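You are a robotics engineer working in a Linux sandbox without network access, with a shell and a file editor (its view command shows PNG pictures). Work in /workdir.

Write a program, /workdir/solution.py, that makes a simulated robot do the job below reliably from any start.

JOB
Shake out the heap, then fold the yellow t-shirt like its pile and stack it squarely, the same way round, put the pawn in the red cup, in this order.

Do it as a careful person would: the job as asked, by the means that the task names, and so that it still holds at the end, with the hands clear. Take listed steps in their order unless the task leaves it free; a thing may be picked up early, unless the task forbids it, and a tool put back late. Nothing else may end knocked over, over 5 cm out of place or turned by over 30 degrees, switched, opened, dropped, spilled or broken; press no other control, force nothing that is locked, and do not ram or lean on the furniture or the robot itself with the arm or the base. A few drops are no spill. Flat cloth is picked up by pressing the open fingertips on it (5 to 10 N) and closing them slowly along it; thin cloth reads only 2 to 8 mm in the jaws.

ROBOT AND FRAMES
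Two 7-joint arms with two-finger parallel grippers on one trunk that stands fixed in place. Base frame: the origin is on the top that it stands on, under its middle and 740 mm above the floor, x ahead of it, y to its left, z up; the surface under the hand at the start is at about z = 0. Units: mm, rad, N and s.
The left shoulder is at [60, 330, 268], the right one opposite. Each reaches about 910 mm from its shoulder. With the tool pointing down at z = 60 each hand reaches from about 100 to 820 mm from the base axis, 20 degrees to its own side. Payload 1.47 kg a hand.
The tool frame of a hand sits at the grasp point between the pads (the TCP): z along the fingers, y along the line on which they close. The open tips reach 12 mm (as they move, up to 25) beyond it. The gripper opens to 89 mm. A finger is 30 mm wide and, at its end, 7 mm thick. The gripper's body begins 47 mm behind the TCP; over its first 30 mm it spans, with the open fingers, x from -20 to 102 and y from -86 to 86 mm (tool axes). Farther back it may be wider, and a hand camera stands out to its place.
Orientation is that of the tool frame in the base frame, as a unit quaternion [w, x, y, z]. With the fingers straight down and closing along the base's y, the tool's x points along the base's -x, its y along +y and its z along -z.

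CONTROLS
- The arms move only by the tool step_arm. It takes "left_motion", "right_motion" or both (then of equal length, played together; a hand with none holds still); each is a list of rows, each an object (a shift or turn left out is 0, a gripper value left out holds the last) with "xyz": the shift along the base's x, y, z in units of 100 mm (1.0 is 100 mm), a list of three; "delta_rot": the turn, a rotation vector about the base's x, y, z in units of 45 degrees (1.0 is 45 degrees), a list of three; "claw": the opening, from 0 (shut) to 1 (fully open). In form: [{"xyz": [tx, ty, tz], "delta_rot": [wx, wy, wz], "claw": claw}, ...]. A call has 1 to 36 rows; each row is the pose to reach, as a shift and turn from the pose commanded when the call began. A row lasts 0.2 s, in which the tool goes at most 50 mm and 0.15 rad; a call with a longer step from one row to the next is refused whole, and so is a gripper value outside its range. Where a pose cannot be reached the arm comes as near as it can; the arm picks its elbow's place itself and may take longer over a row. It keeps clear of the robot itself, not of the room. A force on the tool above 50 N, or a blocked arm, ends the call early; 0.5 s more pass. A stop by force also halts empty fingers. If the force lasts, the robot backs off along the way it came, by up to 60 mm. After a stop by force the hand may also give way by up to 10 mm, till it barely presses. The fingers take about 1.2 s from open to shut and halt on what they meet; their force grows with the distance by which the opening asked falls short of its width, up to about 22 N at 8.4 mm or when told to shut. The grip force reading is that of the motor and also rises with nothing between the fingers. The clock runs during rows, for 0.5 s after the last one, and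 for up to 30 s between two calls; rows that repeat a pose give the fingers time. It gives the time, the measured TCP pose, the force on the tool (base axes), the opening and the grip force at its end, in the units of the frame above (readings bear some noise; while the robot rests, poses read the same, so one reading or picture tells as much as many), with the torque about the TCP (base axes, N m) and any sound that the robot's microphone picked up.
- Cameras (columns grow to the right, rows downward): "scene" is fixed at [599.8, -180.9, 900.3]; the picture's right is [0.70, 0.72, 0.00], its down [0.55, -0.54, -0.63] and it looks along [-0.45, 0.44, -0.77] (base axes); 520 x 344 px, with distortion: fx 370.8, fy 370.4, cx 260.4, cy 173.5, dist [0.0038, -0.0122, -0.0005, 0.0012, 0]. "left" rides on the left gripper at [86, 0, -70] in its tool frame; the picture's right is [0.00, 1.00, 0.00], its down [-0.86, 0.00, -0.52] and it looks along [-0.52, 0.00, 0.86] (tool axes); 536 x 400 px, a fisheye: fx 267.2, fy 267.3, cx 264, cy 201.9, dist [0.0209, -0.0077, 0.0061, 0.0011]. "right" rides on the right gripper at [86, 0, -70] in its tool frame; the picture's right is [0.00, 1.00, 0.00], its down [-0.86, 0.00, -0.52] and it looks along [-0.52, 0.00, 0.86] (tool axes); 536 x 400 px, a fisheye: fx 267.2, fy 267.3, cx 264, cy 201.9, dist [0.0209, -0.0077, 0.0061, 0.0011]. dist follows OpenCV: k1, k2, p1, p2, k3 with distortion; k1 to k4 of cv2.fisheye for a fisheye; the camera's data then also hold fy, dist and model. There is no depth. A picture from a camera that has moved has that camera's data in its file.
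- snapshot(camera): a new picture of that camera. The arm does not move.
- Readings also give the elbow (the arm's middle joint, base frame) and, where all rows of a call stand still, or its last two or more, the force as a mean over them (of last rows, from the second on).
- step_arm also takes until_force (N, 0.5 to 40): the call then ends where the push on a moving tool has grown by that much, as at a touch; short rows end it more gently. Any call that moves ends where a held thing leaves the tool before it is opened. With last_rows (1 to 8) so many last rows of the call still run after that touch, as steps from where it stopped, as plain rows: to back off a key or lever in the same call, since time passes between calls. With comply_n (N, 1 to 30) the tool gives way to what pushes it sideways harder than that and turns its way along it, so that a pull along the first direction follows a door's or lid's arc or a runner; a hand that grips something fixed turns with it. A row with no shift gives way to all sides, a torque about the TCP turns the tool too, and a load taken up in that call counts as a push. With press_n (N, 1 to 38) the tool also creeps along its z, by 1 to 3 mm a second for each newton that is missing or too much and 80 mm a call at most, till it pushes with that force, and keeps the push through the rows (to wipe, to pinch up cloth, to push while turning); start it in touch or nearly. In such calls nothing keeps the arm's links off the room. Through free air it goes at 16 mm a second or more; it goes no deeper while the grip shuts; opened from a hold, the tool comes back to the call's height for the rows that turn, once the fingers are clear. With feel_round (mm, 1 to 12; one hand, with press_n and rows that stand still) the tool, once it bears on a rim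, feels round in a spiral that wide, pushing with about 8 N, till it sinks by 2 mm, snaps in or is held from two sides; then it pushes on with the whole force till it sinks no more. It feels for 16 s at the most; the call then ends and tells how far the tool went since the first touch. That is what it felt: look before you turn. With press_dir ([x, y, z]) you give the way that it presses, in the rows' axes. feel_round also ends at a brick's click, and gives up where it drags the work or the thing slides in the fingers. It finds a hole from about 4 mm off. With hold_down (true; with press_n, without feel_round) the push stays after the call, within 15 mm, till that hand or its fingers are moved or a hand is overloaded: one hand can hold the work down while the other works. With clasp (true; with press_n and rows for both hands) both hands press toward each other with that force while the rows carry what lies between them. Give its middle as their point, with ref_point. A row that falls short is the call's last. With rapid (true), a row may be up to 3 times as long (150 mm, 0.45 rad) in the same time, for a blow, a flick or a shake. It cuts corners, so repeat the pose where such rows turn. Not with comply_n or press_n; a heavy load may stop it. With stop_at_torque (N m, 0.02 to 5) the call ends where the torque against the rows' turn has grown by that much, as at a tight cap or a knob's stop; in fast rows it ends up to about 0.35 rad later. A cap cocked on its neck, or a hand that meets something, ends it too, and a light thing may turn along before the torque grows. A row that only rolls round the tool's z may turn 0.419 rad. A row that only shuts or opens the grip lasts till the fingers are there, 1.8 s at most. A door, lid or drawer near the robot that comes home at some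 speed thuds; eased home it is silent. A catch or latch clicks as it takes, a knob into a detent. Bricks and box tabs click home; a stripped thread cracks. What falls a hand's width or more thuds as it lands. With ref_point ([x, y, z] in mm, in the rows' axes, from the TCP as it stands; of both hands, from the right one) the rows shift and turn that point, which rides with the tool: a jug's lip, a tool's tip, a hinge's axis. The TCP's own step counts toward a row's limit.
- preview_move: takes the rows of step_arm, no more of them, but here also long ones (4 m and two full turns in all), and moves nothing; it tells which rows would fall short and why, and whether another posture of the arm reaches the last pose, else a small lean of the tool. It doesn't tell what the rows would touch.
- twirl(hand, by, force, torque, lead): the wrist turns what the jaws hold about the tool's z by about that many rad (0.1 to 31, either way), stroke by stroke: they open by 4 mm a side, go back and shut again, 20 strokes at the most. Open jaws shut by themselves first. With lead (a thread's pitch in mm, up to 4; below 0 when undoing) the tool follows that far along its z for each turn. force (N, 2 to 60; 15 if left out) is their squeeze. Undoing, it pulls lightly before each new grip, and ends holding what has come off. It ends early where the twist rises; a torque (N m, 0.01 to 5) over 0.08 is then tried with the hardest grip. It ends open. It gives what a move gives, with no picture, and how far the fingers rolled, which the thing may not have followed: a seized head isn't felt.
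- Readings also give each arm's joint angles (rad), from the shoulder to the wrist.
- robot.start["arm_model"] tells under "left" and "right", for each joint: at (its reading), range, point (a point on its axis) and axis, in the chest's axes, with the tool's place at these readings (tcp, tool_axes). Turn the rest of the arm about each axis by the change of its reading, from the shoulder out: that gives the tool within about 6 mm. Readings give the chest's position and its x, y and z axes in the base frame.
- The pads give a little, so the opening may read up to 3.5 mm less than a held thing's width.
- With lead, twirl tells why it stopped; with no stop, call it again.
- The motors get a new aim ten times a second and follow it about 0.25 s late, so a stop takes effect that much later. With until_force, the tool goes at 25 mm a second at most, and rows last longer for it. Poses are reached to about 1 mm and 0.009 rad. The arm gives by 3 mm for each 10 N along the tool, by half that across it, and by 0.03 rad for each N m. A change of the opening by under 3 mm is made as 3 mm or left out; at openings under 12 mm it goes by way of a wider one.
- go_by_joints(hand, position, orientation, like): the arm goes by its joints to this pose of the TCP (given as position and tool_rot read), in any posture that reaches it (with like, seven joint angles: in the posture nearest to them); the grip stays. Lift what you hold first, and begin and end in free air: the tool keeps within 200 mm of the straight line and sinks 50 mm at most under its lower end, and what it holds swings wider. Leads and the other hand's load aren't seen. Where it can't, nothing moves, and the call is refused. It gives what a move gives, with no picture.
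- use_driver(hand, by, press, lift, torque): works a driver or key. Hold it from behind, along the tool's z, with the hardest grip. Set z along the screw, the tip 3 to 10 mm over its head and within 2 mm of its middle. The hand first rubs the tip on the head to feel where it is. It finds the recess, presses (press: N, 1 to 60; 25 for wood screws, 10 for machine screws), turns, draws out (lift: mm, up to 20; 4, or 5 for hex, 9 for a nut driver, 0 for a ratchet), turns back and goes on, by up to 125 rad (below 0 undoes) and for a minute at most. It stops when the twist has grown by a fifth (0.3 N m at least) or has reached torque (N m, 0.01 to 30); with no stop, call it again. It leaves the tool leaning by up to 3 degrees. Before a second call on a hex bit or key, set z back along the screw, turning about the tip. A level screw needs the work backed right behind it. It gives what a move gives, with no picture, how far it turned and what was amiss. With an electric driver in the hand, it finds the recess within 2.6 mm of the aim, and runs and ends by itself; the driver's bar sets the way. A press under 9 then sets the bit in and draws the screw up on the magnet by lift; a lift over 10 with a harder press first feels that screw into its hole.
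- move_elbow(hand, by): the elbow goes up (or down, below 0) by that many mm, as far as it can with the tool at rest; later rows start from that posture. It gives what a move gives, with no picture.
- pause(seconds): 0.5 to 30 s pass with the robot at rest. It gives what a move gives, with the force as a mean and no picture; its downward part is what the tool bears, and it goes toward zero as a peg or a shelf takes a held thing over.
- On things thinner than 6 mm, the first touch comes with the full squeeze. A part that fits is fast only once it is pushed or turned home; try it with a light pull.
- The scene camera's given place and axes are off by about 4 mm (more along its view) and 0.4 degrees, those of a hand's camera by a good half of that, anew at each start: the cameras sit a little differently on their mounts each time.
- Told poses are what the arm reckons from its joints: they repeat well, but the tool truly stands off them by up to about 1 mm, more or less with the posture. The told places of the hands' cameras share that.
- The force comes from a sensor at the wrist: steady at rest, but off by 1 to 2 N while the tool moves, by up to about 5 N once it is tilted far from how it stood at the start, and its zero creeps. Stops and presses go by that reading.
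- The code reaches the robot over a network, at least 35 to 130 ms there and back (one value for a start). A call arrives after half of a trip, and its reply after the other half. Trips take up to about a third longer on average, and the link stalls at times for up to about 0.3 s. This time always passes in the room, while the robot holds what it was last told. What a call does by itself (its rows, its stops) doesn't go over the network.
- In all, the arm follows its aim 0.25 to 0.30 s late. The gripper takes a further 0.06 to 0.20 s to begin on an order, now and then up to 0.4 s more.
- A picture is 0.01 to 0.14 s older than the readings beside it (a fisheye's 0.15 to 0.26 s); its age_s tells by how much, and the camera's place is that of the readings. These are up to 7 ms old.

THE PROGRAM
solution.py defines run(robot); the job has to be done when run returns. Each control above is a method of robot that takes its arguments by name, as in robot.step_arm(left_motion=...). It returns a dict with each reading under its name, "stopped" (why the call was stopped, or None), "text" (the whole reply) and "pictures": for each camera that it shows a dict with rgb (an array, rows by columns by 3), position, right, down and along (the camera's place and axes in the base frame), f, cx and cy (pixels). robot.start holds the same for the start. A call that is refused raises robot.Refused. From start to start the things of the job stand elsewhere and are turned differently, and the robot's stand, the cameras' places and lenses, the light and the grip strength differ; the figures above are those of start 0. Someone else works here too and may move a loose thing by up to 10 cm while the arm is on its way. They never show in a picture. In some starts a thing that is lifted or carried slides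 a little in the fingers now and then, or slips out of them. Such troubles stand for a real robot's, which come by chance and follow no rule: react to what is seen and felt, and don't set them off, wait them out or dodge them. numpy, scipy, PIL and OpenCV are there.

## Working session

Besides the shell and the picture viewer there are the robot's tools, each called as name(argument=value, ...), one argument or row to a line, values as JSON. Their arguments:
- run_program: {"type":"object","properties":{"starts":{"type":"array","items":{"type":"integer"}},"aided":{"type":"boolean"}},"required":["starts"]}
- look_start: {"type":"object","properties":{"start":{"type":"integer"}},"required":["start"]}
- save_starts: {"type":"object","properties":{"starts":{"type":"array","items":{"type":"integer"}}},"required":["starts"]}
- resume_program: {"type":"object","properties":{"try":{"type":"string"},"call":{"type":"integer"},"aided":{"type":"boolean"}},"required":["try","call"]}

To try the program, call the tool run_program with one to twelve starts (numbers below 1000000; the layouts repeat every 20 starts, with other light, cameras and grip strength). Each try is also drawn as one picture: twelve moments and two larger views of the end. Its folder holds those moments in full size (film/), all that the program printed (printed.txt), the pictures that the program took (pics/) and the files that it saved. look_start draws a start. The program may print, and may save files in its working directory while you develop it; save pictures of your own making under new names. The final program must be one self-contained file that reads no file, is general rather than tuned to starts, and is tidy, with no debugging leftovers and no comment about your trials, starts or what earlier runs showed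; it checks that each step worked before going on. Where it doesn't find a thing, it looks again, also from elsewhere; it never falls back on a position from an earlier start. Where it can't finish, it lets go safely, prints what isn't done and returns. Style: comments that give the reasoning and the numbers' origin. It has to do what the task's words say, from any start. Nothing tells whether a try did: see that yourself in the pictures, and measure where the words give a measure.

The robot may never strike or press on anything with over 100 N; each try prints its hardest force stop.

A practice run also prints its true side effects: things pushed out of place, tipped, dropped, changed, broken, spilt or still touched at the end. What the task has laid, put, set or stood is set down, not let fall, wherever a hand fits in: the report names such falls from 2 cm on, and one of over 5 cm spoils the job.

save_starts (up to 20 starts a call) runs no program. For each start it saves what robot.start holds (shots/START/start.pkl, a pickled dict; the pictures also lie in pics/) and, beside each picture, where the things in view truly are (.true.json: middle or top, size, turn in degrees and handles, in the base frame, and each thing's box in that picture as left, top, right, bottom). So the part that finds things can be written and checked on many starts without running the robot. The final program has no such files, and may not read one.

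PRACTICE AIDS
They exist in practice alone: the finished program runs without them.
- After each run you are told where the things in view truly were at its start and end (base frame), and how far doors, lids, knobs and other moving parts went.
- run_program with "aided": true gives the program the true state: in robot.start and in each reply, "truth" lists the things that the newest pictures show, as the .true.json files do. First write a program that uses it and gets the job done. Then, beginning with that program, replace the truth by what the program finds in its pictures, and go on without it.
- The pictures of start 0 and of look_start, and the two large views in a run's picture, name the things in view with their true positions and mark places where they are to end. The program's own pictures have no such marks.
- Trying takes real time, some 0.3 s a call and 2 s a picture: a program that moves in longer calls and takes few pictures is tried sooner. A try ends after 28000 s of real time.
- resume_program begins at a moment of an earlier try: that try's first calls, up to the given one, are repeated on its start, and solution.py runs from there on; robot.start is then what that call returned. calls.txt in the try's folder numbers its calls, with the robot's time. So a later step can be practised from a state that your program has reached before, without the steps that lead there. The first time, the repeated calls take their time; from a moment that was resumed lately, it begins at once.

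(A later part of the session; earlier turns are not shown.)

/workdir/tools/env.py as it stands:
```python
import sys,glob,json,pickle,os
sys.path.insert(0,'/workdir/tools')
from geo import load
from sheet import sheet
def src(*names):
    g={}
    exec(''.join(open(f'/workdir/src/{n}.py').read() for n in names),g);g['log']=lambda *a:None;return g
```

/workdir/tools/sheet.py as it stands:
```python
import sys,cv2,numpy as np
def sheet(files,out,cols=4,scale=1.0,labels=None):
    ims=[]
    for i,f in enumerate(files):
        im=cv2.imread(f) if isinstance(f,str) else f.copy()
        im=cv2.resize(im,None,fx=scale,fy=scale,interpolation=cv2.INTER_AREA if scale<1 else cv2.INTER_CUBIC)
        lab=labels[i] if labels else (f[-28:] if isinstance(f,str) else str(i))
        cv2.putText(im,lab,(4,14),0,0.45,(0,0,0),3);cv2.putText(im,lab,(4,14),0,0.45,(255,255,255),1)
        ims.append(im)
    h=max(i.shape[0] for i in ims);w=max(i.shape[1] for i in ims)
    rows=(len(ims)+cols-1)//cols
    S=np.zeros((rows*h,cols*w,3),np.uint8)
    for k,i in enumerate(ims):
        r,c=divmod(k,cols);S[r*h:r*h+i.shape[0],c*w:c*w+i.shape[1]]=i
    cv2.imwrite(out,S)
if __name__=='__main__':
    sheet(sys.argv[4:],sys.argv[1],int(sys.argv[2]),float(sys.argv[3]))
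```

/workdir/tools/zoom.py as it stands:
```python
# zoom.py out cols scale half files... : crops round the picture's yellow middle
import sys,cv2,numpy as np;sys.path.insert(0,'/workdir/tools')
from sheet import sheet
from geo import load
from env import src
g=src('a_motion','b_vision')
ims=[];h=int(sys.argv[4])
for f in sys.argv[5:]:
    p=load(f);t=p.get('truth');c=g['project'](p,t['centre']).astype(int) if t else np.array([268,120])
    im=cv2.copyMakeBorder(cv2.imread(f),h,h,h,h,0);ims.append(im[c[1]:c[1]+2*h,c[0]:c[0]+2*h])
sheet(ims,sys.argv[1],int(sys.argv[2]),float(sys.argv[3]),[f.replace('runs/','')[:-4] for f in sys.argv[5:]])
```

run_program(
  starts=[49,34,23,24,48,50,58,22,25,32,35,39],
  aided=true,
)

```text
start 49: the program ran to its end; ended at 307 s after 165 calls; force stops 0; side effects: none; picture: runs/026_start49/film.png
truly, at the start (base frame, mm): yellow t-shirt middle [371.0, -193.0, 35.0], its own corners (two of the hem, then the upper outer ends) [[272.0, -211.0, 2.0], [359.0, -230.0, 2.0], [449.0, -256.0, 6.0], [333.0, -101.0, 1.0]], the middle of its top edge [467.0, -156.0, 8.0], 23% lying open; pawn middle [186.0, 430.0, 23.0], turned -53.0 degrees; red cup middle [319.0, 421.0, 29.0], turned -99.0 degrees; folded yellow t-shirt middle [308.0, 105.0, 30.0], turned -103.0 degrees; folded yellow t-shirt middle [298.0, 99.0, 10.0], turned -106.0 degrees
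truly, at the end (base frame, mm): yellow t-shirt middle [321.0, 102.0, 54.0], its own corners (two of the hem, then the upper outer ends) [[419.0, 112.0, 55.0], [417.0, 54.0, 33.0], [283.0, 65.0, 52.0], [301.0, 162.0, 51.0]], the middle of its top edge [403.0, 78.0, 52.0], 28% lying open; pawn middle [321.0, 433.0, 27.0], turned -114.0 degrees; red cup middle [319.0, 421.0, 29.0], turned -99.0 degrees; folded yellow t-shirt middle [308.0, 105.0, 30.0], turned -103.0 degrees; folded yellow t-shirt middle [298.0, 99.0, 10.0], turned -106.0 degrees

start 34: the program ran to its end; ended at 286 s after 152 calls; force stops 0; side effects: none; picture: runs/026_start34/film.png
truly, at the start (base frame, mm): yellow t-shirt middle [321.0, -243.0, 35.0], its own corners (two of the hem, then the upper outer ends) [[222.0, -261.0, 2.0], [309.0, -280.0, 2.0], [399.0, -306.0, 6.0], [283.0, -151.0, 1.0]], the middle of its top edge [417.0, -206.0, 8.0], 23% lying open; pawn middle [154.0, 262.0, 23.0], turned -61.0 degrees; red cup middle [336.0, 358.0, 29.0], turned -69.0 degrees; folded yellow t-shirt middle [321.0, 35.0, 30.0], turned -70.0 degrees; folded yellow t-shirt middle [317.0, 31.0, 10.0], turned -73.0 degrees
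truly, at the end (base frame, mm): yellow t-shirt middle [319.0, 29.0, 55.0], its own corners (two of the hem, then the upper outer ends) [[405.0, 90.0, 66.0], [426.0, 26.0, 52.0], [337.0, -23.0, 49.0], [293.0, 73.0, 53.0]], the middle of its top edge [410.0, 52.0, 53.0], 28% lying open; pawn middle [330.0, 366.0, 27.0], turned -90.0 degrees; red cup middle [336.0, 358.0, 29.0], turned -69.0 degrees; folded yellow t-shirt middle [321.0, 35.0, 30.0], turned -70.0 degrees; folded yellow t-shirt middle [317.0, 31.0, 10.0], turned -73.0 degrees

start 23: the program ran to its end; ended at 74 s after 39 calls; force stops 0; side effects: none; picture: runs/026_start23/film.png
truly, at the start (base frame, mm): yellow t-shirt middle [369.0, -187.0, 35.0], its own corners (two of the hem, then the upper outer ends) [[468.0, -169.0, 2.0], [381.0, -150.0, 2.0], [291.0, -124.0, 6.0], [407.0, -279.0, 1.0]], the middle of its top edge [273.0, -224.0, 8.0], 22% lying open; pawn middle [210.0, 421.0, 23.0], turned -114.0 degrees; red cup middle [336.0, 450.0, 29.0], turned -84.0 degrees; folded yellow t-shirt middle [402.0, 108.0, 30.0], turned -81.0 degrees; folded yellow t-shirt middle [397.0, 104.0, 10.0], turned -84.0 degrees
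truly, at the end (base frame, mm): yellow t-shirt middle [369.0, -187.0, 35.0], its own corners (two of the hem, then the upper outer ends) [[468.0, -169.0, 2.0], [381.0, -150.0, 2.0], [291.0, -124.0, 6.0], [407.0, -279.0, 1.0]], the middle of its top edge [273.0, -224.0, 8.0], 22% lying open; pawn middle [330.0, 453.0, 27.0], turned -129.0 degrees; red cup middle [336.0, 450.0, 29.0], turned -84.0 degrees; folded green shorts middle [296.0, -537.0, 23.0], turned -89.0 degrees; folded green shorts middle [283.0, -547.0, 7.0], turned -91.0 degrees; folded yellow t-shirt middle [402.0, 108.0, 30.0], turned -81.0 degrees; folded yellow t-shirt middle [397.0, 104.0, 10.0], turned -84.0 degrees
solution.py:18: RuntimeWarning: invalid value encountered in cast
  with open('log.txt', 'a') as f: print(*[np.round(x).astype(int).tolist() if isinstance(x, np.ndarray) else round(float(x), 2) if isinstance(x, (float, np.floating)) else x for x in a], file=f)  #DBG
Not done: the yellow t-shirt is not neatly stacked on its pile (a wall is in the way).

start 24: the program ran to its end; ended at 258 s after 136 calls; force stops 0; side effects: none; picture: runs/026_start24/film.png
truly, at the start (base frame, mm): yellow t-shirt middle [371.0, -193.0, 35.0], its own corners (two of the hem, then the upper outer ends) [[272.0, -211.0, 2.0], [359.0, -230.0, 2.0], [449.0, -256.0, 6.0], [333.0, -101.0, 1.0]], the middle of its top edge [467.0, -156.0, 8.0], 23% lying open; pawn middle [201.0, 392.0, 23.0], turned -56.0 degrees; red cup middle [322.0, 367.0, 29.0], turned -107.0 degrees; folded yellow t-shirt middle [428.0, 140.0, 30.0], turned -105.0 degrees; folded yellow t-shirt middle [418.0, 134.0, 10.0], turned -108.0 degrees
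truly, at the end (base frame, mm): yellow t-shirt middle [419.0, 142.0, 55.0], its own corners (two of the hem, then the upper outer ends) [[511.0, 140.0, 56.0], [490.0, 96.0, 58.0], [384.0, 100.0, 55.0], [407.0, 164.0, 53.0]], the middle of its top edge [500.0, 94.0, 58.0], 27% lying open; pawn middle [323.0, 369.0, 27.0], turned -116.0 degrees; red cup middle [322.0, 367.0, 29.0], turned -107.0 degrees; folded yellow t-shirt middle [428.0, 140.0, 30.0], turned -105.0 degrees; folded yellow t-shirt middle [418.0, 134.0, 10.0], turned -108.0 degrees

start 48: the program ran to its end; ended at 327 s after 171 calls; force stops 0; side effects: none; picture: runs/026_start48/film.png
truly, at the start (base frame, mm): yellow t-shirt middle [319.0, -237.0, 35.0], its own corners (two of the hem, then the upper outer ends) [[418.0, -219.0, 2.0], [331.0, -200.0, 2.0], [241.0, -174.0, 6.0], [357.0, -329.0, 1.0]], the middle of its top edge [223.0, -274.0, 8.0], 22% lying open; pawn middle [161.0, 214.0, 23.0], turned -65.0 degrees; red cup middle [281.0, 384.0, 29.0], turned -64.0 degrees; folded yellow t-shirt middle [257.0, 69.0, 30.0], turned -99.0 degrees; folded yellow t-shirt middle [249.0, 62.0, 10.0], turned -102.0 degrees
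truly, at the end (base frame, mm): yellow t-shirt middle [253.0, 66.0, 54.0], its own corners (two of the hem, then the upper outer ends) [[348.0, 77.0, 51.0], [341.0, 14.0, 56.0], [242.0, 20.0, 50.0], [236.0, 125.0, 56.0]], the middle of its top edge [343.0, 59.0, 61.0], 27% lying open; pawn middle [283.0, 390.0, 27.0], turned -110.0 degrees; red cup middle [281.0, 384.0, 29.0], turned -64.0 degrees; folded yellow t-shirt middle [257.0, 69.0, 30.0], turned -99.0 degrees; folded yellow t-shirt middle [249.0, 62.0, 10.0], turned -102.0 degrees

start 50: the program ran to its end; ended at 323 s after 173 calls; force stops 0; side effects: none; picture: runs/026_start50/film.png
truly, at the start (base frame, mm): yellow t-shirt middle [319.0, -237.0, 35.0], its own corners (two of the hem, then the upper outer ends) [[418.0, -219.0, 2.0], [331.0, -200.0, 2.0], [241.0, -174.0, 6.0], [357.0, -329.0, 1.0]], the middle of its top edge [223.0, -274.0, 8.0], 22% lying open; pawn middle [170.0, 366.0, 23.0], turned -97.0 degrees; red cup middle [354.0, 343.0, 29.0], turned -96.0 degrees; folded yellow t-shirt middle [350.0, 10.0, 30.0], turned -99.0 degrees; folded yellow t-shirt middle [342.0, 4.0, 10.0], turned -101.0 degrees
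truly, at the end (base frame, mm): yellow t-shirt middle [337.0, 15.0, 55.0], its own corners (two of the hem, then the upper outer ends) [[426.0, 34.0, 50.0], [417.0, -50.0, 51.0], [325.0, -17.0, 49.0], [356.0, 82.0, 59.0]], the middle of its top edge [433.0, -8.0, 50.0], 28% lying open; pawn middle [349.0, 352.0, 27.0], turned -142.0 degrees; red cup middle [354.0, 343.0, 29.0], turned -96.0 degrees; folded yellow t-shirt middle [350.0, 10.0, 30.0], turned -98.0 degrees; folded yellow t-shirt middle [342.0, 4.0, 10.0], turned -101.0 degrees

start 58: the program ran to its end; ended at 276 s after 149 calls; force stops 0; side effects: none; picture: runs/026_start58/film.png
truly, at the start (base frame, mm): yellow t-shirt middle [321.0, -243.0, 35.0], its own corners (two of the hem, then the upper outer ends) [[222.0, -261.0, 2.0], [309.0, -280.0, 2.0], [399.0, -306.0, 6.0], [283.0, -151.0, 1.0]], the middle of its top edge [417.0, -206.0, 8.0], 23% lying open; pawn middle [196.0, 256.0, 23.0], turned -109.0 degrees; red cup middle [388.0, 244.0, 29.0], turned -120.0 degrees; folded yellow t-shirt middle [192.0, 108.0, 30.0], turned -94.0 degrees; folded yellow t-shirt middle [186.0, 102.0, 10.0], turned -97.0 degrees
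truly, at the end (base frame, mm): yellow t-shirt middle [196.0, 107.0, 55.0], its own corners (two of the hem, then the upper outer ends) [[300.0, 133.0, 56.0], [292.0, 57.0, 52.0], [192.0, 86.0, 45.0], [181.0, 176.0, 64.0]], the middle of its top edge [283.0, 88.0, 50.0], 29% lying open; pawn middle [391.0, 248.0, 27.0], turned -153.0 degrees; red cup middle [388.0, 244.0, 29.0], turned -120.0 degrees; folded yellow t-shirt middle [192.0, 108.0, 30.0], turned -94.0 degrees; folded yellow t-shirt middle [186.0, 102.0, 10.0], turned -97.0 degrees

start 22: the program ran to its end; ended at 309 s after 164 calls; force stops 0; side effects: none; picture: runs/026_start22/film.png
truly, at the start (base frame, mm): yellow t-shirt middle [321.0, -243.0, 35.0], its own corners (two of the hem, then the upper outer ends) [[222.0, -261.0, 2.0], [309.0, -280.0, 2.0], [399.0, -306.0, 6.0], [283.0, -151.0, 1.0]], the middle of its top edge [417.0, -206.0, 8.0], 23% lying open; pawn middle [201.0, 314.0, 23.0], turned -117.0 degrees; red cup middle [409.0, 218.0, 29.0], turned -91.0 degrees; folded yellow t-shirt middle [230.0, 102.0, 30.0], turned -100.0 degrees; folded yellow t-shirt middle [222.0, 96.0, 10.0], turned -103.0 degrees
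truly, at the end (base frame, mm): yellow t-shirt middle [233.0, 103.0, 55.0], its own corners (two of the hem, then the upper outer ends) [[335.0, 122.0, 57.0], [318.0, 47.0, 55.0], [204.0, 74.0, 46.0], [224.0, 147.0, 50.0]], the middle of its top edge [309.0, 87.0, 69.0], 28% lying open; pawn middle [409.0, 220.0, 27.0], turned -163.0 degrees; red cup middle [409.0, 218.0, 29.0], turned -91.0 degrees; folded yellow t-shirt middle [230.0, 102.0, 30.0], turned -100.0 degrees; folded yellow t-shirt middle [222.0, 96.0, 10.0], turned -103.0 degrees

start 25: the program ran to its end; ended at 307 s after 170 calls; force stops 0; side effects: none; picture: runs/026_start25/film.png
truly, at the start (base frame, mm): yellow t-shirt middle [319.0, -237.0, 35.0], its own corners (two of the hem, then the upper outer ends) [[418.0, -219.0, 2.0], [331.0, -200.0, 2.0], [241.0, -174.0, 6.0], [357.0, -329.0, 1.0]], the middle of its top edge [223.0, -274.0, 8.0], 22% lying open; pawn middle [157.0, 268.0, 23.0], turned -67.0 degrees; red cup middle [321.0, 273.0, 29.0], turned -110.0 degrees; folded yellow t-shirt middle [274.0, 69.0, 30.0], turned -75.0 degrees; folded yellow t-shirt middle [270.0, 64.0, 10.0], turned -78.0 degrees
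truly, at the end (base frame, mm): yellow t-shirt middle [284.0, 70.0, 52.0], its own corners (two of the hem, then the upper outer ends) [[380.0, 133.0, 40.0], [400.0, 64.0, 32.0], [272.0, 10.0, 50.0], [239.0, 82.0, 46.0]], the middle of its top edge [362.0, 90.0, 53.0], 29% lying open; pawn middle [319.0, 277.0, 27.0], turned -102.0 degrees; red cup middle [323.0, 270.0, 29.0], turned -110.0 degrees; folded yellow t-shirt middle [274.0, 69.0, 30.0], turned -75.0 degrees; folded yellow t-shirt middle [270.0, 64.0, 10.0], turned -78.0 degrees

start 32: the program ran to its end; ended at 317 s after 171 calls; force stops 0; side effects: none; picture: runs/026_start32/film.png
truly, at the start (base frame, mm): yellow t-shirt middle [319.0, -237.0, 35.0], its own corners (two of the hem, then the upper outer ends) [[418.0, -219.0, 2.0], [331.0, -200.0, 2.0], [241.0, -174.0, 6.0], [357.0, -329.0, 1.0]], the middle of its top edge [223.0, -274.0, 8.0], 22% lying open; pawn middle [220.0, 234.0, 23.0], turned -55.0 degrees; red cup middle [367.0, 291.0, 29.0], turned -116.0 degrees; folded yellow t-shirt middle [254.0, 98.0, 30.0], turned -82.0 degrees; folded yellow t-shirt middle [249.0, 93.0, 10.0], turned -85.0 degrees
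truly, at the end (base frame, mm): yellow t-shirt middle [250.0, 99.0, 53.0], its own corners (two of the hem, then the upper outer ends) [[340.0, 121.0, 51.0], [360.0, 70.0, 53.0], [236.0, 62.0, 45.0], [248.0, 145.0, 50.0]], the middle of its top edge [344.0, 105.0, 53.0], 28% lying open; pawn middle [366.0, 290.0, 27.0], turned -85.0 degrees; red cup middle [367.0, 291.0, 29.0], turned -116.0 degrees; folded yellow t-shirt middle [254.0, 98.0, 30.0], turned -82.0 degrees; folded yellow t-shirt middle [249.0, 93.0, 10.0], turned -85.0 degrees

start 35: the program ran to its end; ended at 291 s after 155 calls; force stops 0; side effects: none; picture: runs/026_start35/film.png
truly, at the start (base frame, mm): yellow t-shirt middle [321.0, -243.0, 35.0], its own corners (two of the hem, then the upper outer ends) [[222.0, -261.0, 2.0], [309.0, -280.0, 2.0], [399.0, -306.0, 6.0], [283.0, -151.0, 1.0]], the middle of its top edge [417.0, -206.0, 8.0], 23% lying open; pawn middle [294.0, 263.0, 23.0], turned -55.0 degrees; red cup middle [340.0, 356.0, 29.0], turned -99.0 degrees; folded yellow t-shirt middle [296.0, 102.0, 30.0], turned -87.0 degrees; folded yellow t-shirt middle [291.0, 95.0, 10.0], turned -90.0 degrees
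truly, at the end (base frame, mm): yellow t-shirt middle [303.0, 107.0, 54.0], its own corners (two of the hem, then the upper outer ends) [[412.0, 145.0, 47.0], [383.0, 88.0, 52.0], [316.0, 59.0, 53.0], [266.0, 141.0, 47.0]], the middle of its top edge [391.0, 108.0, 50.0], 28% lying open; pawn middle [337.0, 355.0, 27.0], turned -55.0 degrees; red cup middle [340.0, 356.0, 29.0], turned -99.0 degrees; folded yellow t-shirt middle [296.0, 102.0, 30.0], turned -87.0 degrees; folded yellow t-shirt middle [291.0, 95.0, 10.0], turned -90.0 degrees

start 39: the program ran to its end; ended at 649 s after 341 calls; force stops 0; side effects: none; picture: runs/026_start39/film.png
truly, at the start (base frame, mm): yellow t-shirt middle [321.0, -243.0, 35.0], its own corners (two of the hem, then the upper outer ends) [[222.0, -261.0, 2.0], [309.0, -280.0, 2.0], [399.0, -306.0, 6.0], [283.0, -151.0, 1.0]], the middle of its top edge [417.0, -206.0, 8.0], 23% lying open; pawn middle [171.0, 217.0, 23.0], turned -120.0 degrees; red cup middle [288.0, 240.0, 29.0], turned -97.0 degrees; folded yellow t-shirt middle [330.0, -2.0, 30.0], turned -109.0 degrees; folded yellow t-shirt middle [318.0, -8.0, 10.0], turned -112.0 degrees
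truly, at the end (base frame, mm): yellow t-shirt middle [334.0, 1.0, 59.0], its own corners (two of the hem, then the upper outer ends) [[454.0, 3.0, 55.0], [380.0, -84.0, 59.0], [324.0, -54.0, 54.0], [320.0, 57.0, 68.0]], the middle of its top edge [405.0, -47.0, 63.0], 25% lying open; pawn middle [289.0, 238.0, 27.0], turned -134.0 degrees; red cup middle [288.0, 240.0, 29.0], turned -97.0 degrees; folded yellow t-shirt middle [329.0, -2.0, 30.0], turned -109.0 degrees; folded yellow t-shirt middle [318.0, -7.0, 10.0], turned -112.0 degrees
```

```bash
cd /workdir; head -24 runs/026_start23/log.txt | cut -c1-260; for s in 49 34 24 48 50 58 22 25 32 35 39; do echo "== $s"; grep -E "^(strip|packet|left behind|placed|SETBACK|tighten|ROOM|STRAIN|REFUSED)" runs/026_start$s/log.txt | cut -c1-190 | sed 's/, / /g;s/half [0-9.]* //' ; done
```

```text
START 3 {'limit': 400, 'redo': 0, 'hemv': 55, 'hs': 2, 'slv': 275, 's1': 5, 's2': 1, 'short': 22, 'tight': 5}
ROOM left [378, 268, 322, 180, 0, 0] [-9223372036854775808, 46, -226, -229, 36]
SETBACK a wall is in the way
[1] t=2.1 r=2 put_down L[378, 378, 322, 180, 0, 0] F[0, 0, 0] o=39.9 q=[-1.8, -1.2, 0.8, 2.1, 0.8, 2.0, 2.1] R[463, 12, 249, 180, 0, 0] F[0, 0, 0] o=39.5 q=[0.5, 0.2, 0.2, 1.7, -0.0, 1.3, -2.4]  
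[2] t=4.8 r=6 rise L[379, 378, 322, 180, 48, 0] F[0, 1, 0] o=88.5 q=[-0.8, -1.4, 0.3, 2.9, 0.9, 1.1, 2.3] R[463, 12, 249, 180, 0, 0] F[0, 0, 0] o=88.5 q=[0.5, 0.2, 0.2, 1.7, -0.0, 1.3, -2.4]  
ROOM left [379, 268, 322, 180, 48, 0] [-9223372036854775808, 278, -434, -21, 53]
SETBACK a wall is in the way
[3] t=6.8 r=8 put_down L[379, 377, 321, 180, 48, 0] F[0, 1, 0] o=39.9 q=[-0.8, -1.4, 0.3, 2.9, 0.9, 1.1, 2.3] R[463, 12, 249, 180, 0, 0] F[0, 0, 0] o=40.2 q=[0.5, 0.2, 0.2, 1.7, -0.0, 1.3, -2.4]  
[4] t=8.3 r=10 rise L[379, 378, 322, 180, 50, -3] F[0, 1, 0] o=88.9 q=[-0.8, -1.4, 0.3, 2.9, 1.0, 1.1, 2.2] R[463, 13, 249, 180, 0, 0] F[0, 0, 0] o=88.9 q=[0.5, 0.2, 0.2, 1.7, -0.0, 1.3, -2.4]  
ROOM left [379, 268, 322, 180, 50, -3] [-9223372036854775808, 254, -448, -7, 48]
SETBACK a wall is in the way
[5] t=10.4 r=12 put_down L[379, 378, 322, 180, 50, -3] F[0, 1, 0] o=39.5 q=[-0.8, -1.4, 0.3, 2.9, 1.0, 1.1, 2.2] R[463, 12, 249, 180, 0, 0] F[0, 0, 0] o=39.9 q=[0.5, 0.2, 0.2, 1.7, -0.0, 1.3, -2.4]  
[6] t=12.1 r=13 rise L[379, 378, 322, 180, 50, -3] F[0, 1, 0] o=88.9 q=[-0.8, -1.4, 0.3, 2.9, 1.0, 1.1, 2.2] R[463, 12, 249, 180, 0, 0] F[0, 0, 0] o=88.5 q=[0.5, 0.2, 0.2, 1.7, -0.0, 1.3, -2.4]  
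ROOM left [379, 268, 322, 180, 50, -3] [-9223372036854775808, 254, -448, -7, 48]
SETBACK a wall is in the way
[7] t=14.8 r=16 put_down L[379, 378, 322, 180, 50, -3] F[0, 1, 0] o=39.9 q=[-0.8, -1.4, 0.3, 2.9, 1.0, 1.1, 2.2] R[463, 12, 249, 180, 0, 0] F[0, 0, 0] o=39.5 q=[0.5, 0.2, 0.2, 1.7, -0.0, 1.3, -2.4]  
[8] t=16.5 r=18 rise L[379, 378, 322, 180, 50, -3] F[0, 1, 0] o=88.9 q=[-0.8, -1.4, 0.3, 2.9, 1.0, 1.1, 2.2] R[463, 12, 249, 180, 0, 0] F[0, 0, 0] o=88.9 q=[0.5, 0.2, 0.2, 1.7, -0.0, 1.3, -2.4]  
ROOM left [379, 268, 322, 180, 50, -3] [-9223372036854775808, 255, -448, -7, 49]
SETBACK a wall is in the way
[9] t=18.6 r=20 put_down L[379, 378, 322, 180, 50, -3] F[0, 1, 0] o=39.9 q=[-0.8, -1.4, 0.3, 2.9, 1.0, 1.1, 2.2] R[463, 12, 249, 180, 0, 0] F[0, 0, 0] o=40.2 q=[0.5, 0.2, 0.2, 1.7, -0.0, 1.3, -2.4]  
[10] t=20.3 r=22 rise L[379, 378, 322, 180, 50, -3] F[0, 1, 0] o=88.9 q=[-0.8, -1.4, 0.3, 2.9, 1.0, 1.1, 2.2] R[463, 12, 249, 180, 0, 0] F[0, 0, 0] o=88.9 q=[0.5, 0.2, 0.2, 1.7, -0.0, 1.3, -2.4]  
ROOM left [379, 268, 322, 180, 50, -3] [-9223372036854775808, 255, -448, -7, 49]
SETBACK a wall is in the way
[11] t=22.4 r=24 put_down L[379, 378, 322, 180, 50, -3] F[0, 1, 0] o=40.2 q=[-0.8, -1.4, 0.3, 2.9, 1.0, 1.1, 2.2] R[463, 12, 249, 180, 0, 0] F[0, 0, 0] o=39.9 q=[0.5, 0.2, 0.2, 1.7, -0.0, 1.3, -2.4]  
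== 49
strip [186 380] [90 92 93 95 95 94 92 92 91 91 89 88 84 80 77 75] [86 87 87 85 86 88 90 90 89 87 83 82 80 78 75 67] neck [3 362]
tighten 1 90 94.95 6.25
strip [180 380] [74 76 77 81 84 86 86 88 87 87 87 86 84 80 79 77] [88 87 87 85 88 90 90 90 89 87 83 82 80 78 75 67] neck [6 360]
packet [588 -185] 0.0 [200 190] 0.82
packet [558 -156] 46.79 [196 187] 0.83
left behind 54.23
packet [561 -164] 53.97 [201 189] 0.81
REFUSED left [471 -179 124 -36 9 12]
left behind 9.15
placed [-92 -90] [102 110] [-2 9] 1.82 size [166 189]
== 34
strip [196 382] [88 92 96 97 99 99 99 99 96 94 92 90 87 85 83 79] [92 92 92 93 95 95 95 94 92 88 88 84 81 81 77 71] neck [5 363]
tighten 1 110 99.28 10.38
tighten -1 150 95.38 6.48
strip [188 378] [82 84 84 84 85 89 91 91 90 90 90 88 87 87 83 81] [94 94 94 95 95 95 91 89 88 86 84 83 81 81 77 71] neck [7 363]
packet [541 -256] 0.0 [198 196] 0.83
packet [514 -180] 48.01 [190 195] 0.85
left behind 7.92
placed [-93 -91] [92 102] [-5 -5] -7.12 size [166 189]
== 24
strip [182 380] [76 84 88 90 90 88 88 86 86 84 82 80 80 78 76 72] [86 86 86 88 90 90 90 90 88 86 84 82 82 80 80 78] neck [10 367]
packet [581 -184] -1.3 [190 197] 0.83
packet [549 -166] 49.69 [185 194] 0.86
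left behind 13.85
placed [-84 -93] [97 88] [-6 0] -6.53 size [166 189]
== 48
strip [187 382] [88 88 90 92 94 94 93 93 91 89 87 87 85 83 79 75] [80 82 84 86 86 91 91 91 89 87 83 81 77 75 73 73] neck [-5 367]
tighten 1 130 93.5 5.33
strip [182 382] [84 84 84 84 84 85 89 89 87 87 87 85 85 83 81 79] [80 82 84 86 88 91 91 91 89 87 83 81 77 75 73 71] neck [-2 366]
REFUSED right [273 -273 128 -89 0 12]
packet [544 -205] 1.3 [196 196] 0.78
packet [510 -155] 50.36 [191 195] 0.8
left behind -0.0
placed [-96 -90] [85 101] [3 2] 3.15 size [164 188]
== 50
strip [184 393] [92 92 88 86 82 83 83 83 83 83 83 82 82 76 74 74] [85 84 86 92 94 94 93 95 95 97 97 94 90 88 86 82] neck [-1 368]
tighten -1 210 96.59 8.62
strip [181 393] [92 90 88 84 82 83 83 83 83 83 83 82 82 78 74 75] [87 86 86 90 90 92 89 89 87 83 81 80 80 80 78 76] neck [1 369]
REFUSED right [261 -320 128 -91 0 12]
packet [540 -264] 0.0 [190 206] 0.88
packet [500 -190] 45.0 [183 207] 0.9
left behind 2.24
placed [-91 -97] [94 94] [1 3] -1.0 size [164 188]
== 58
strip [198 386] [85 87 91 93 94 94 94 92 92 91 91 89 89 88 86 86] [92 93 95 97 101 102 102 102 100 97 93 91 89 84 82 82] neck [4 355]
tighten -1 130 102.3 13.09
strip [189 387] [85 87 91 93 94 94 94 92 92 91 91 89 89 88 86 86] [90 91 91 91 91 92 90 90 93 93 91 91 89 84 84 82] neck [4 355]
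packet [555 -166] 0.94 [196 191] 0.87
packet [526 -155] 46.85 [192 191] 0.88
left behind 7.41
placed [-92 -90] [98 110] [-7 -3] 0.49 size [166 189]
== 22
strip [198 375] [86 86 90 94 96 100 100 100 100 98 98 96 94 92 90 86] [92 92 92 96 96 96 96 94 92 90 88 86 82 82 80 76] neck [11 362]
tighten 1 150 100.24 11.68
tighten -1 150 95.76 7.2
strip [185 373] [84 84 86 86 86 84 84 86 90 94 94 94 92 92 90 86] [94 92 92 94 94 92 90 90 90 90 86 86 84 82 80 76] neck [13 360]
packet [537 -178] 1.33 [194 199] 0.86
packet [517 -159] 54.16 [192 195] 0.87
left behind 10.05
placed [-89 -90] [97 103] [-2 1] -4.99 size [165 188]
SETBACK the pawn is not in the jaws
== 25
strip [194 388] [87 86 89 90 90 91 91 90 89 89 86 85 83 82 79 77] [92 94 95 96 101 101 101 96 93 91 89 87 86 85 83 80] neck [-7 363]
tighten -1 150 101.35 13.11
strip [184 386] [87 86 89 90 92 92 92 92 89 89 86 85 83 82 79 77] [92 92 91 92 90 89 88 87 87 86 87 87 86 85 83 80] neck [-8 362]
packet [552 -202] -2.39 [196 191] 0.86
packet [516 -159] 49.76 [191 188] 0.87
left behind 6.25
placed [-91 -89] [95 115] [1 6] 2.59 size [166 188]
== 32
strip [188 380] [88 90 94 96 98 98 96 94 92 90 88 86 84 80 76 74] [74 76 78 82 84 86 86 88 88 88 84 82 80 76 74 72] neck [-1 366]
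tighten 1 130 97.8 9.63
strip [176 380] [84 84 84 84 84 82 84 86 86 86 86 84 84 80 78 78] [74 76 78 82 86 86 86 88 88 88 86 82 80 76 74 72] neck [1 365]
packet [540 -164] 1.25 [194 189] 0.81
packet [506 -155] 48.58 [192 189] 0.81
left behind 3.18
placed [-92 -90] [96 102] [3 3] -0.96 size [165 189]
== 35
strip [194 376] [80 84 90 94 95 95 95 95 91 89 86 84 82 80 78 77] [92 94 96 96 97 97 93 91 89 88 86 84 82 82 81 79] neck [5 368]
tighten 1 110 95.46 7.34
tighten -1 130 96.66 8.54
strip [182 383] [68 70 72 78 81 89 89 89 87 87 86 84 84 82 80 79] [96 94 94 94 93 91 89 87 87 86 84 84 82 82 81 79] neck [5 367]
packet [546 -151] -0.0 [200 194] 0.81
packet [507 -155] 51.77 [194 191] 0.82
left behind -0.0
placed [-90 -90] [97 111] [5 3] 1.2 size [164 187]
== 39
strip [203 388] [94 96 98 99 100 100 100 99 98 94 90 89 87 83 81 78] [91 91 93 94 96 98 102 103 104 103 101 100 99 98 96 93] neck [8 368]
tighten 1 130 100.33 11.2
tighten -1 190 103.9 14.77
strip [192 384] [88 90 92 92 92 93 93 93 92 90 88 87 85 83 81 78] [98 96 95 96 95 94 90 85 86 91 92 94 95 94 93 91] neck [9 366]
tighten -1 30 97.63 8.5
strip [190 383] [92 94 95 96 94 95 96 95 94 92 88 87 85 83 81 76] [82 83 87 90 91 91 90 89 91 92 94 96 96 96 94 92] neck [9 366]
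packet [542 -291] 3.81 [199 199] 0.84
packet [511 -222] 42.8 [196 196] 0.85
left behind 10.96
placed [-82 -90] [120 101] [0 2] -10.84 size [167 189]
SETBACK the shirt sticks out over the pile
strip [188 382] [84 88 91 91 91 91 91 90 90 88 88 85 85 83 81 76] [78 78 79 87 95 95 92 90 88 86 83 81 79 77 76 72] neck [7 355]
tighten -1 130 95.21 6.7
strip [176 382] [84 88 91 91 91 91 91 90 90 90 88 85 85 83 81 76] [76 76 75 77 79 79 82 84 84 84 83 81 79 77 75 72] neck [7 354]
packet [534 -301] -3.18 [202 193] 0.81
packet [511 -219] 41.42 [200 192] 0.81
left behind 48.02
packet [513 -221] 51.91 [203 186] 0.82
left behind 15.72
placed [-82 -89] [96 117] [-7 -3] -6.01 size [165 189]
```

```bash
cd /workdir; L="49 34 24 48 50 58 22 25 32 35 39"; python3 tools/zoom.py view/placed26.png 4 2 120 $(for s in $L; do ls runs/026_start$s/v*_placed.png; done); python3 tools/zoom.py view/strip26.png 4 1.5 150 $(for s in $L; do ls runs/026_start$s/v*_strip.png | tail -1; done) runs/026_start23/v*.png
```

```text
Traceback (most recent call last):
  File "/workdir/tools/zoom.py", line 11, in <module>
    sheet(ims,sys.argv[1],int(sys.argv[2]),float(sys.argv[3]),[f.replace('runs/','')[:-4] for f in sys.argv[5:]])
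    ~~~~~^^^^^^^^^^^^^^^^^^^^^^^^^^^^^^^^^^^^^^^^^^^^^^^^^^^^^^^^^^^^^^^^^^^^^^^^^^^^^^^^^^^^^^^^^^^^^^^^^^^^^^^^
  File "/workdir/tools/sheet.py", line 6, in sheet
    im=cv2.resize(im,None,fx=scale,fy=scale,interpolation=cv2.INTER_AREA if scale<1 else cv2.INTER_CUBIC)
cv2.error: OpenCV(4.12.0) /io/opencv/modules/imgproc/src/resize.cpp:4208: error: (-215:Assertion failed) !ssize.empty() in function 'resize'
```

View /workdir/view/placed26.png

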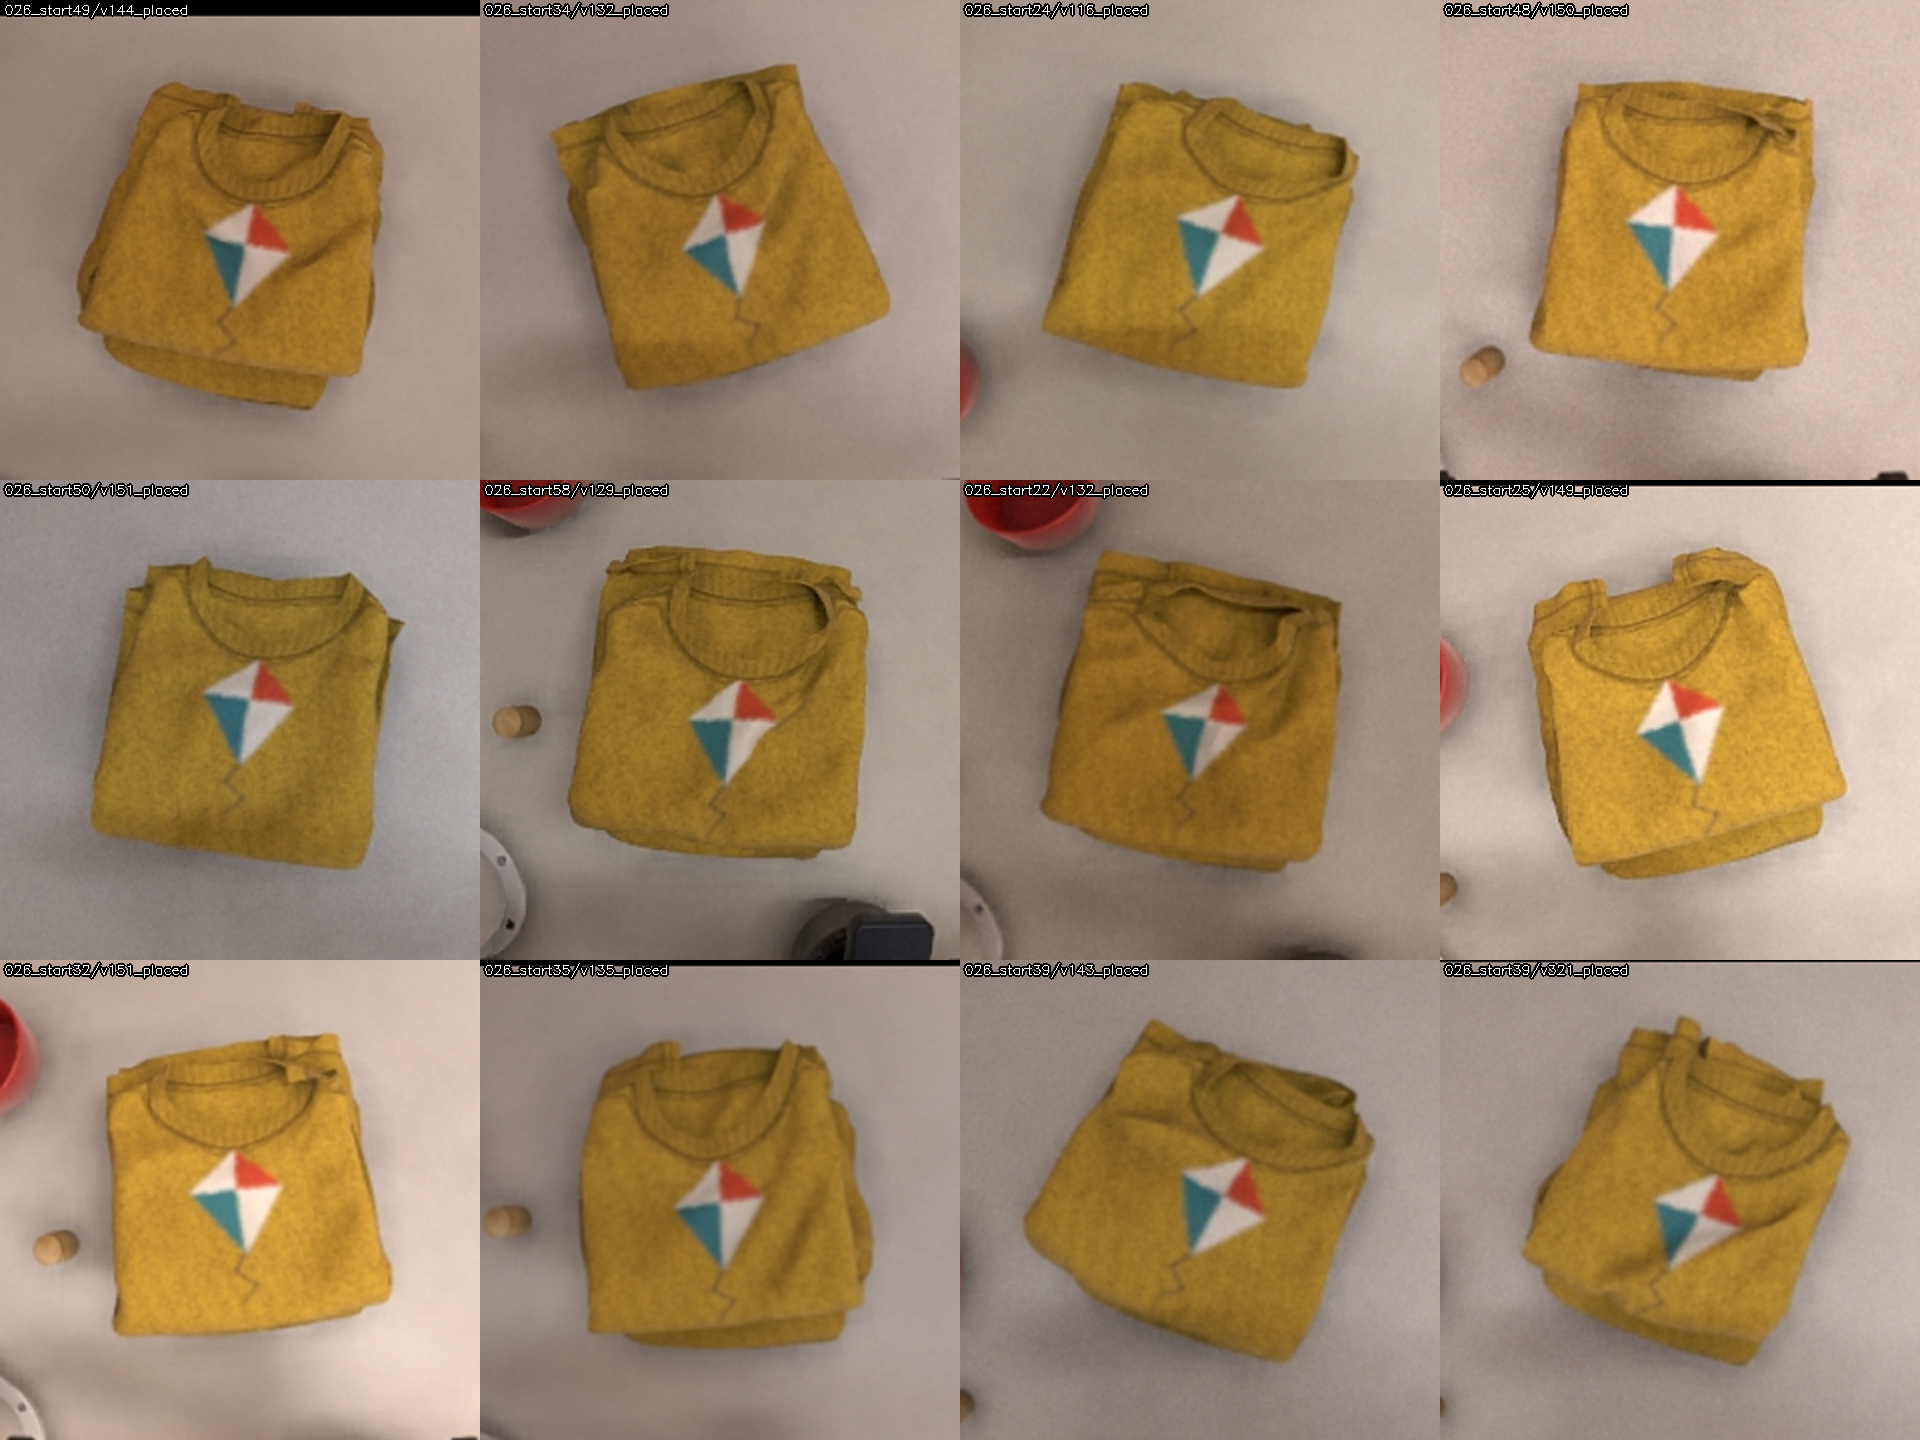

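```bash
cd /workdir; L="49 34 24 48 50 58 22 25 32 35 39"; python3 tools/zoom.py view/strip26.png 6 1.1 150 $(for s in 49 34 24 48 50 58; do ls runs/026_start$s/v*_strip.png | tail -1; done) $(for s in 49 34 24 48 50 58; do ls runs/026_start$s/v*_packet.png | tail -1; done)  $(for s in 22 25 32 35; do ls runs/026_start$s/v*_strip.png | tail -1; done) $(ls runs/026_start39/v*_strip.png | sed -n '3p;5p') $(for s in 22 25 32 35 39; do ls runs/026_start$s/v*_packet.png; done)
```

```text
(no output)
```

View /workdir/view/strip26.png

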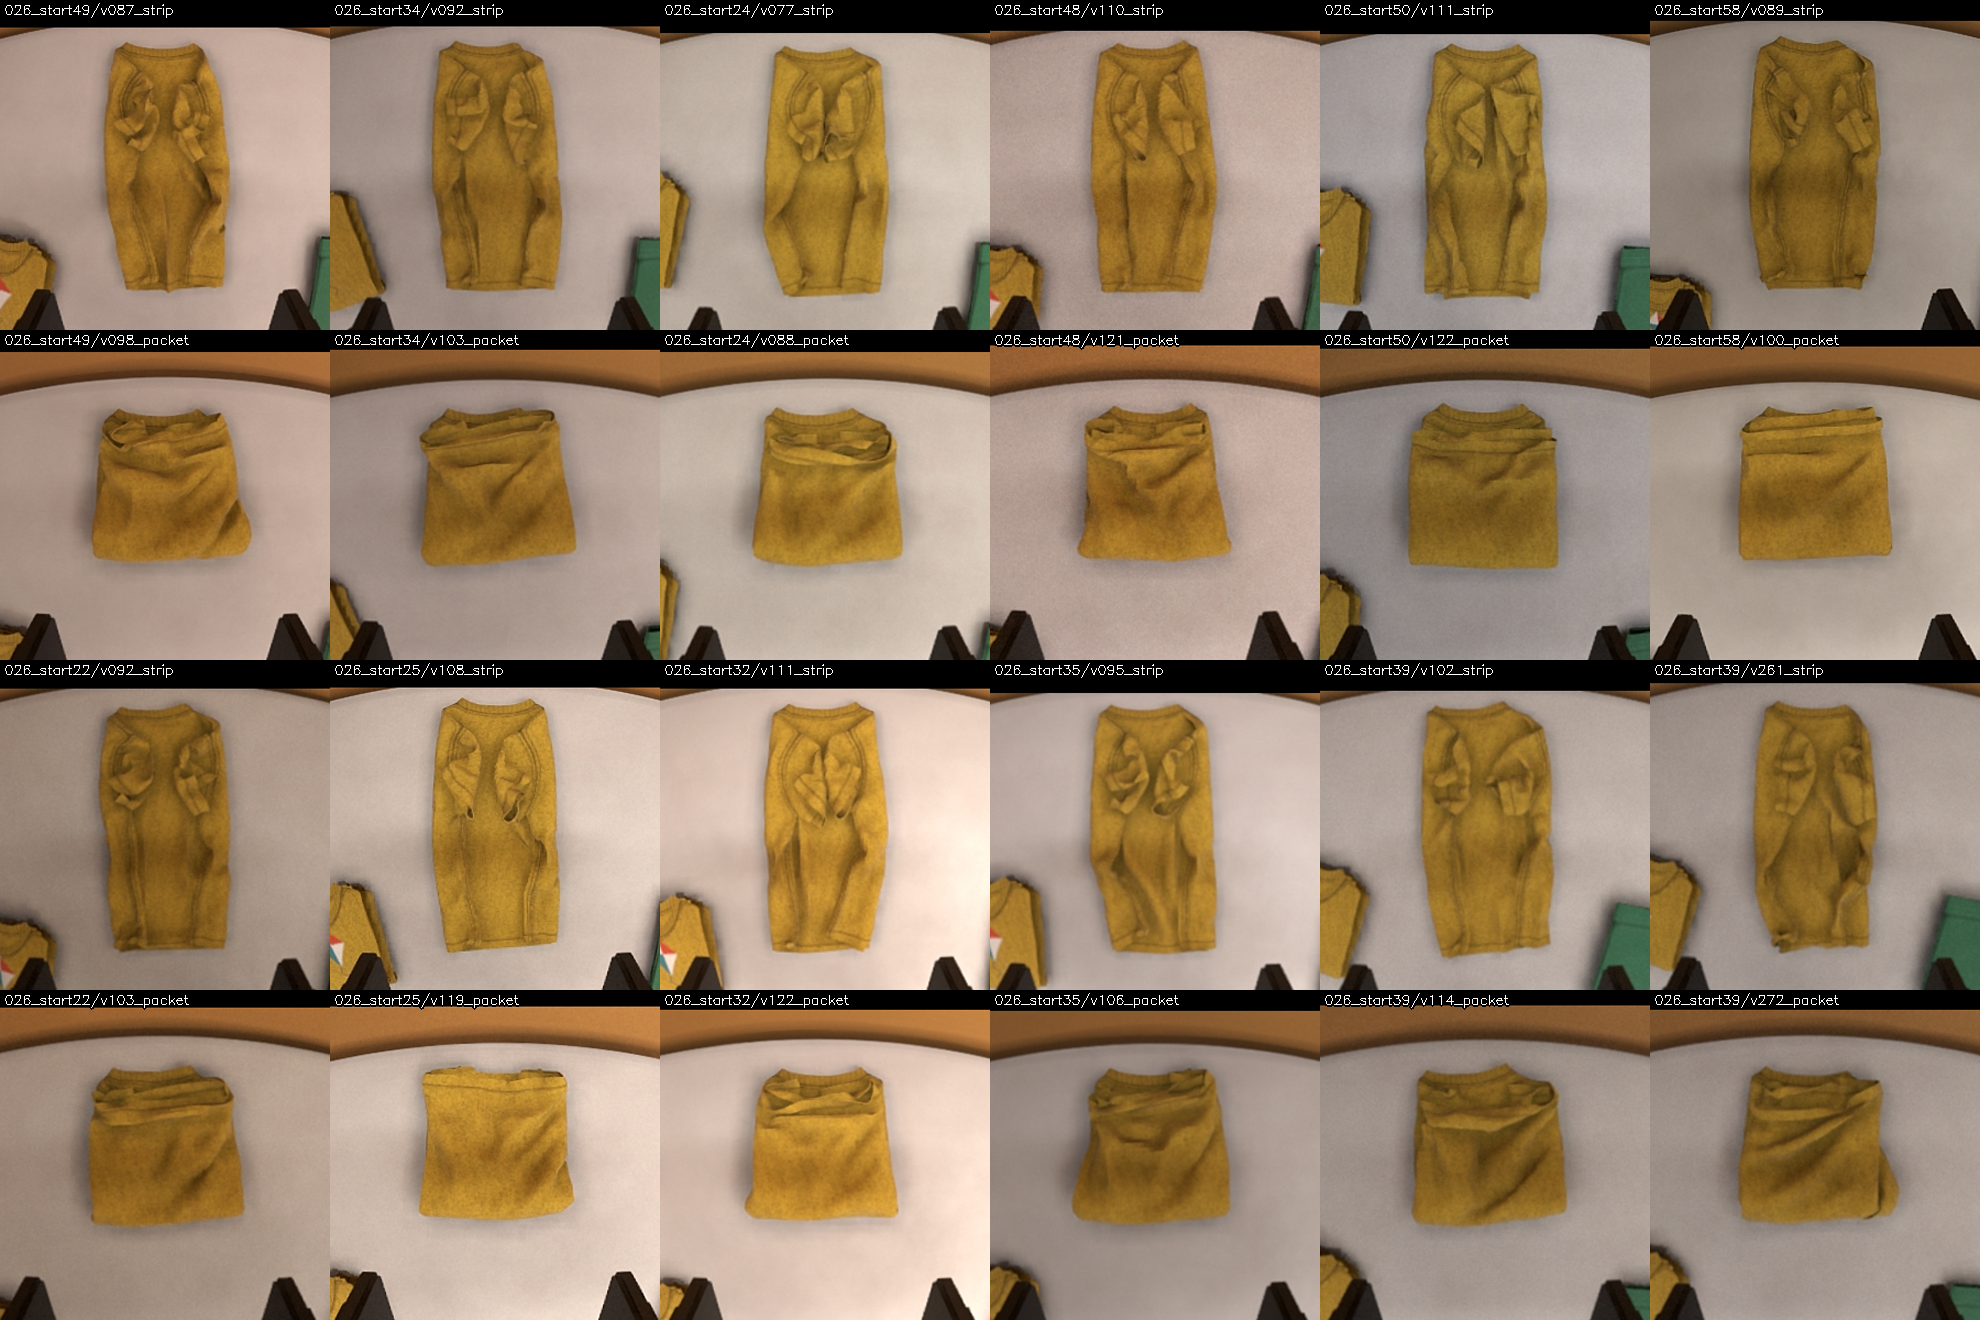

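save_starts(
  starts=[20,21,22,23,24,26,29,36,43,44,63,83,40,41,42,45,46,47,56,57],
)

```text
shots/20: start.pkl, pics/000_scene.true.json, pics/000_right.true.json, pics/000_left.true.json
shots/21: start.pkl, pics/000_scene.true.json, pics/000_right.true.json, pics/000_left.true.json
shots/22: start.pkl, pics/000_scene.true.json, pics/000_right.true.json, pics/000_left.true.json
shots/23: start.pkl, pics/000_scene.true.json, pics/000_right.true.json, pics/000_left.true.json
shots/24: start.pkl, pics/000_scene.true.json, pics/000_right.true.json, pics/000_left.true.json
shots/26: start.pkl, pics/000_scene.true.json, pics/000_right.true.json, pics/000_left.true.json
shots/29: start.pkl, pics/000_scene.true.json, pics/000_right.true.json, pics/000_left.true.json
shots/36: start.pkl, pics/000_scene.true.json, pics/000_right.true.json, pics/000_left.true.json
shots/43: start.pkl, pics/000_scene.true.json, pics/000_right.true.json, pics/000_left.true.json
shots/44: start.pkl, pics/000_scene.true.json, pics/000_right.true.json, pics/000_left.true.json
shots/63: start.pkl, pics/000_scene.true.json, pics/000_right.true.json, pics/000_left.true.json
shots/83: start.pkl, pics/000_scene.true.json, pics/000_right.true.json, pics/000_left.true.json
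shots/40: start.pkl, pics/000_scene.true.json, pics/000_right.true.json, pics/000_left.true.json
shots/41: start.pkl, pics/000_scene.true.json, pics/000_right.true.json, pics/000_left.true.json
shots/42: start.pkl, pics/000_scene.true.json, pics/000_right.true.json, pics/000_left.true.json
shots/45: start.pkl, pics/000_scene.true.json, pics/000_right.true.json, pics/000_left.true.json
shots/46: start.pkl, pics/000_scene.true.json, pics/000_right.true.json, pics/000_left.true.json
shots/47: start.pkl, pics/000_scene.true.json, pics/000_right.true.json, pics/000_left.true.json
shots/56: start.pkl, pics/000_scene.true.json, pics/000_right.true.json, pics/000_left.true.json
shots/57: start.pkl, pics/000_scene.true.json, pics/000_right.true.json, pics/000_left.true.json
```

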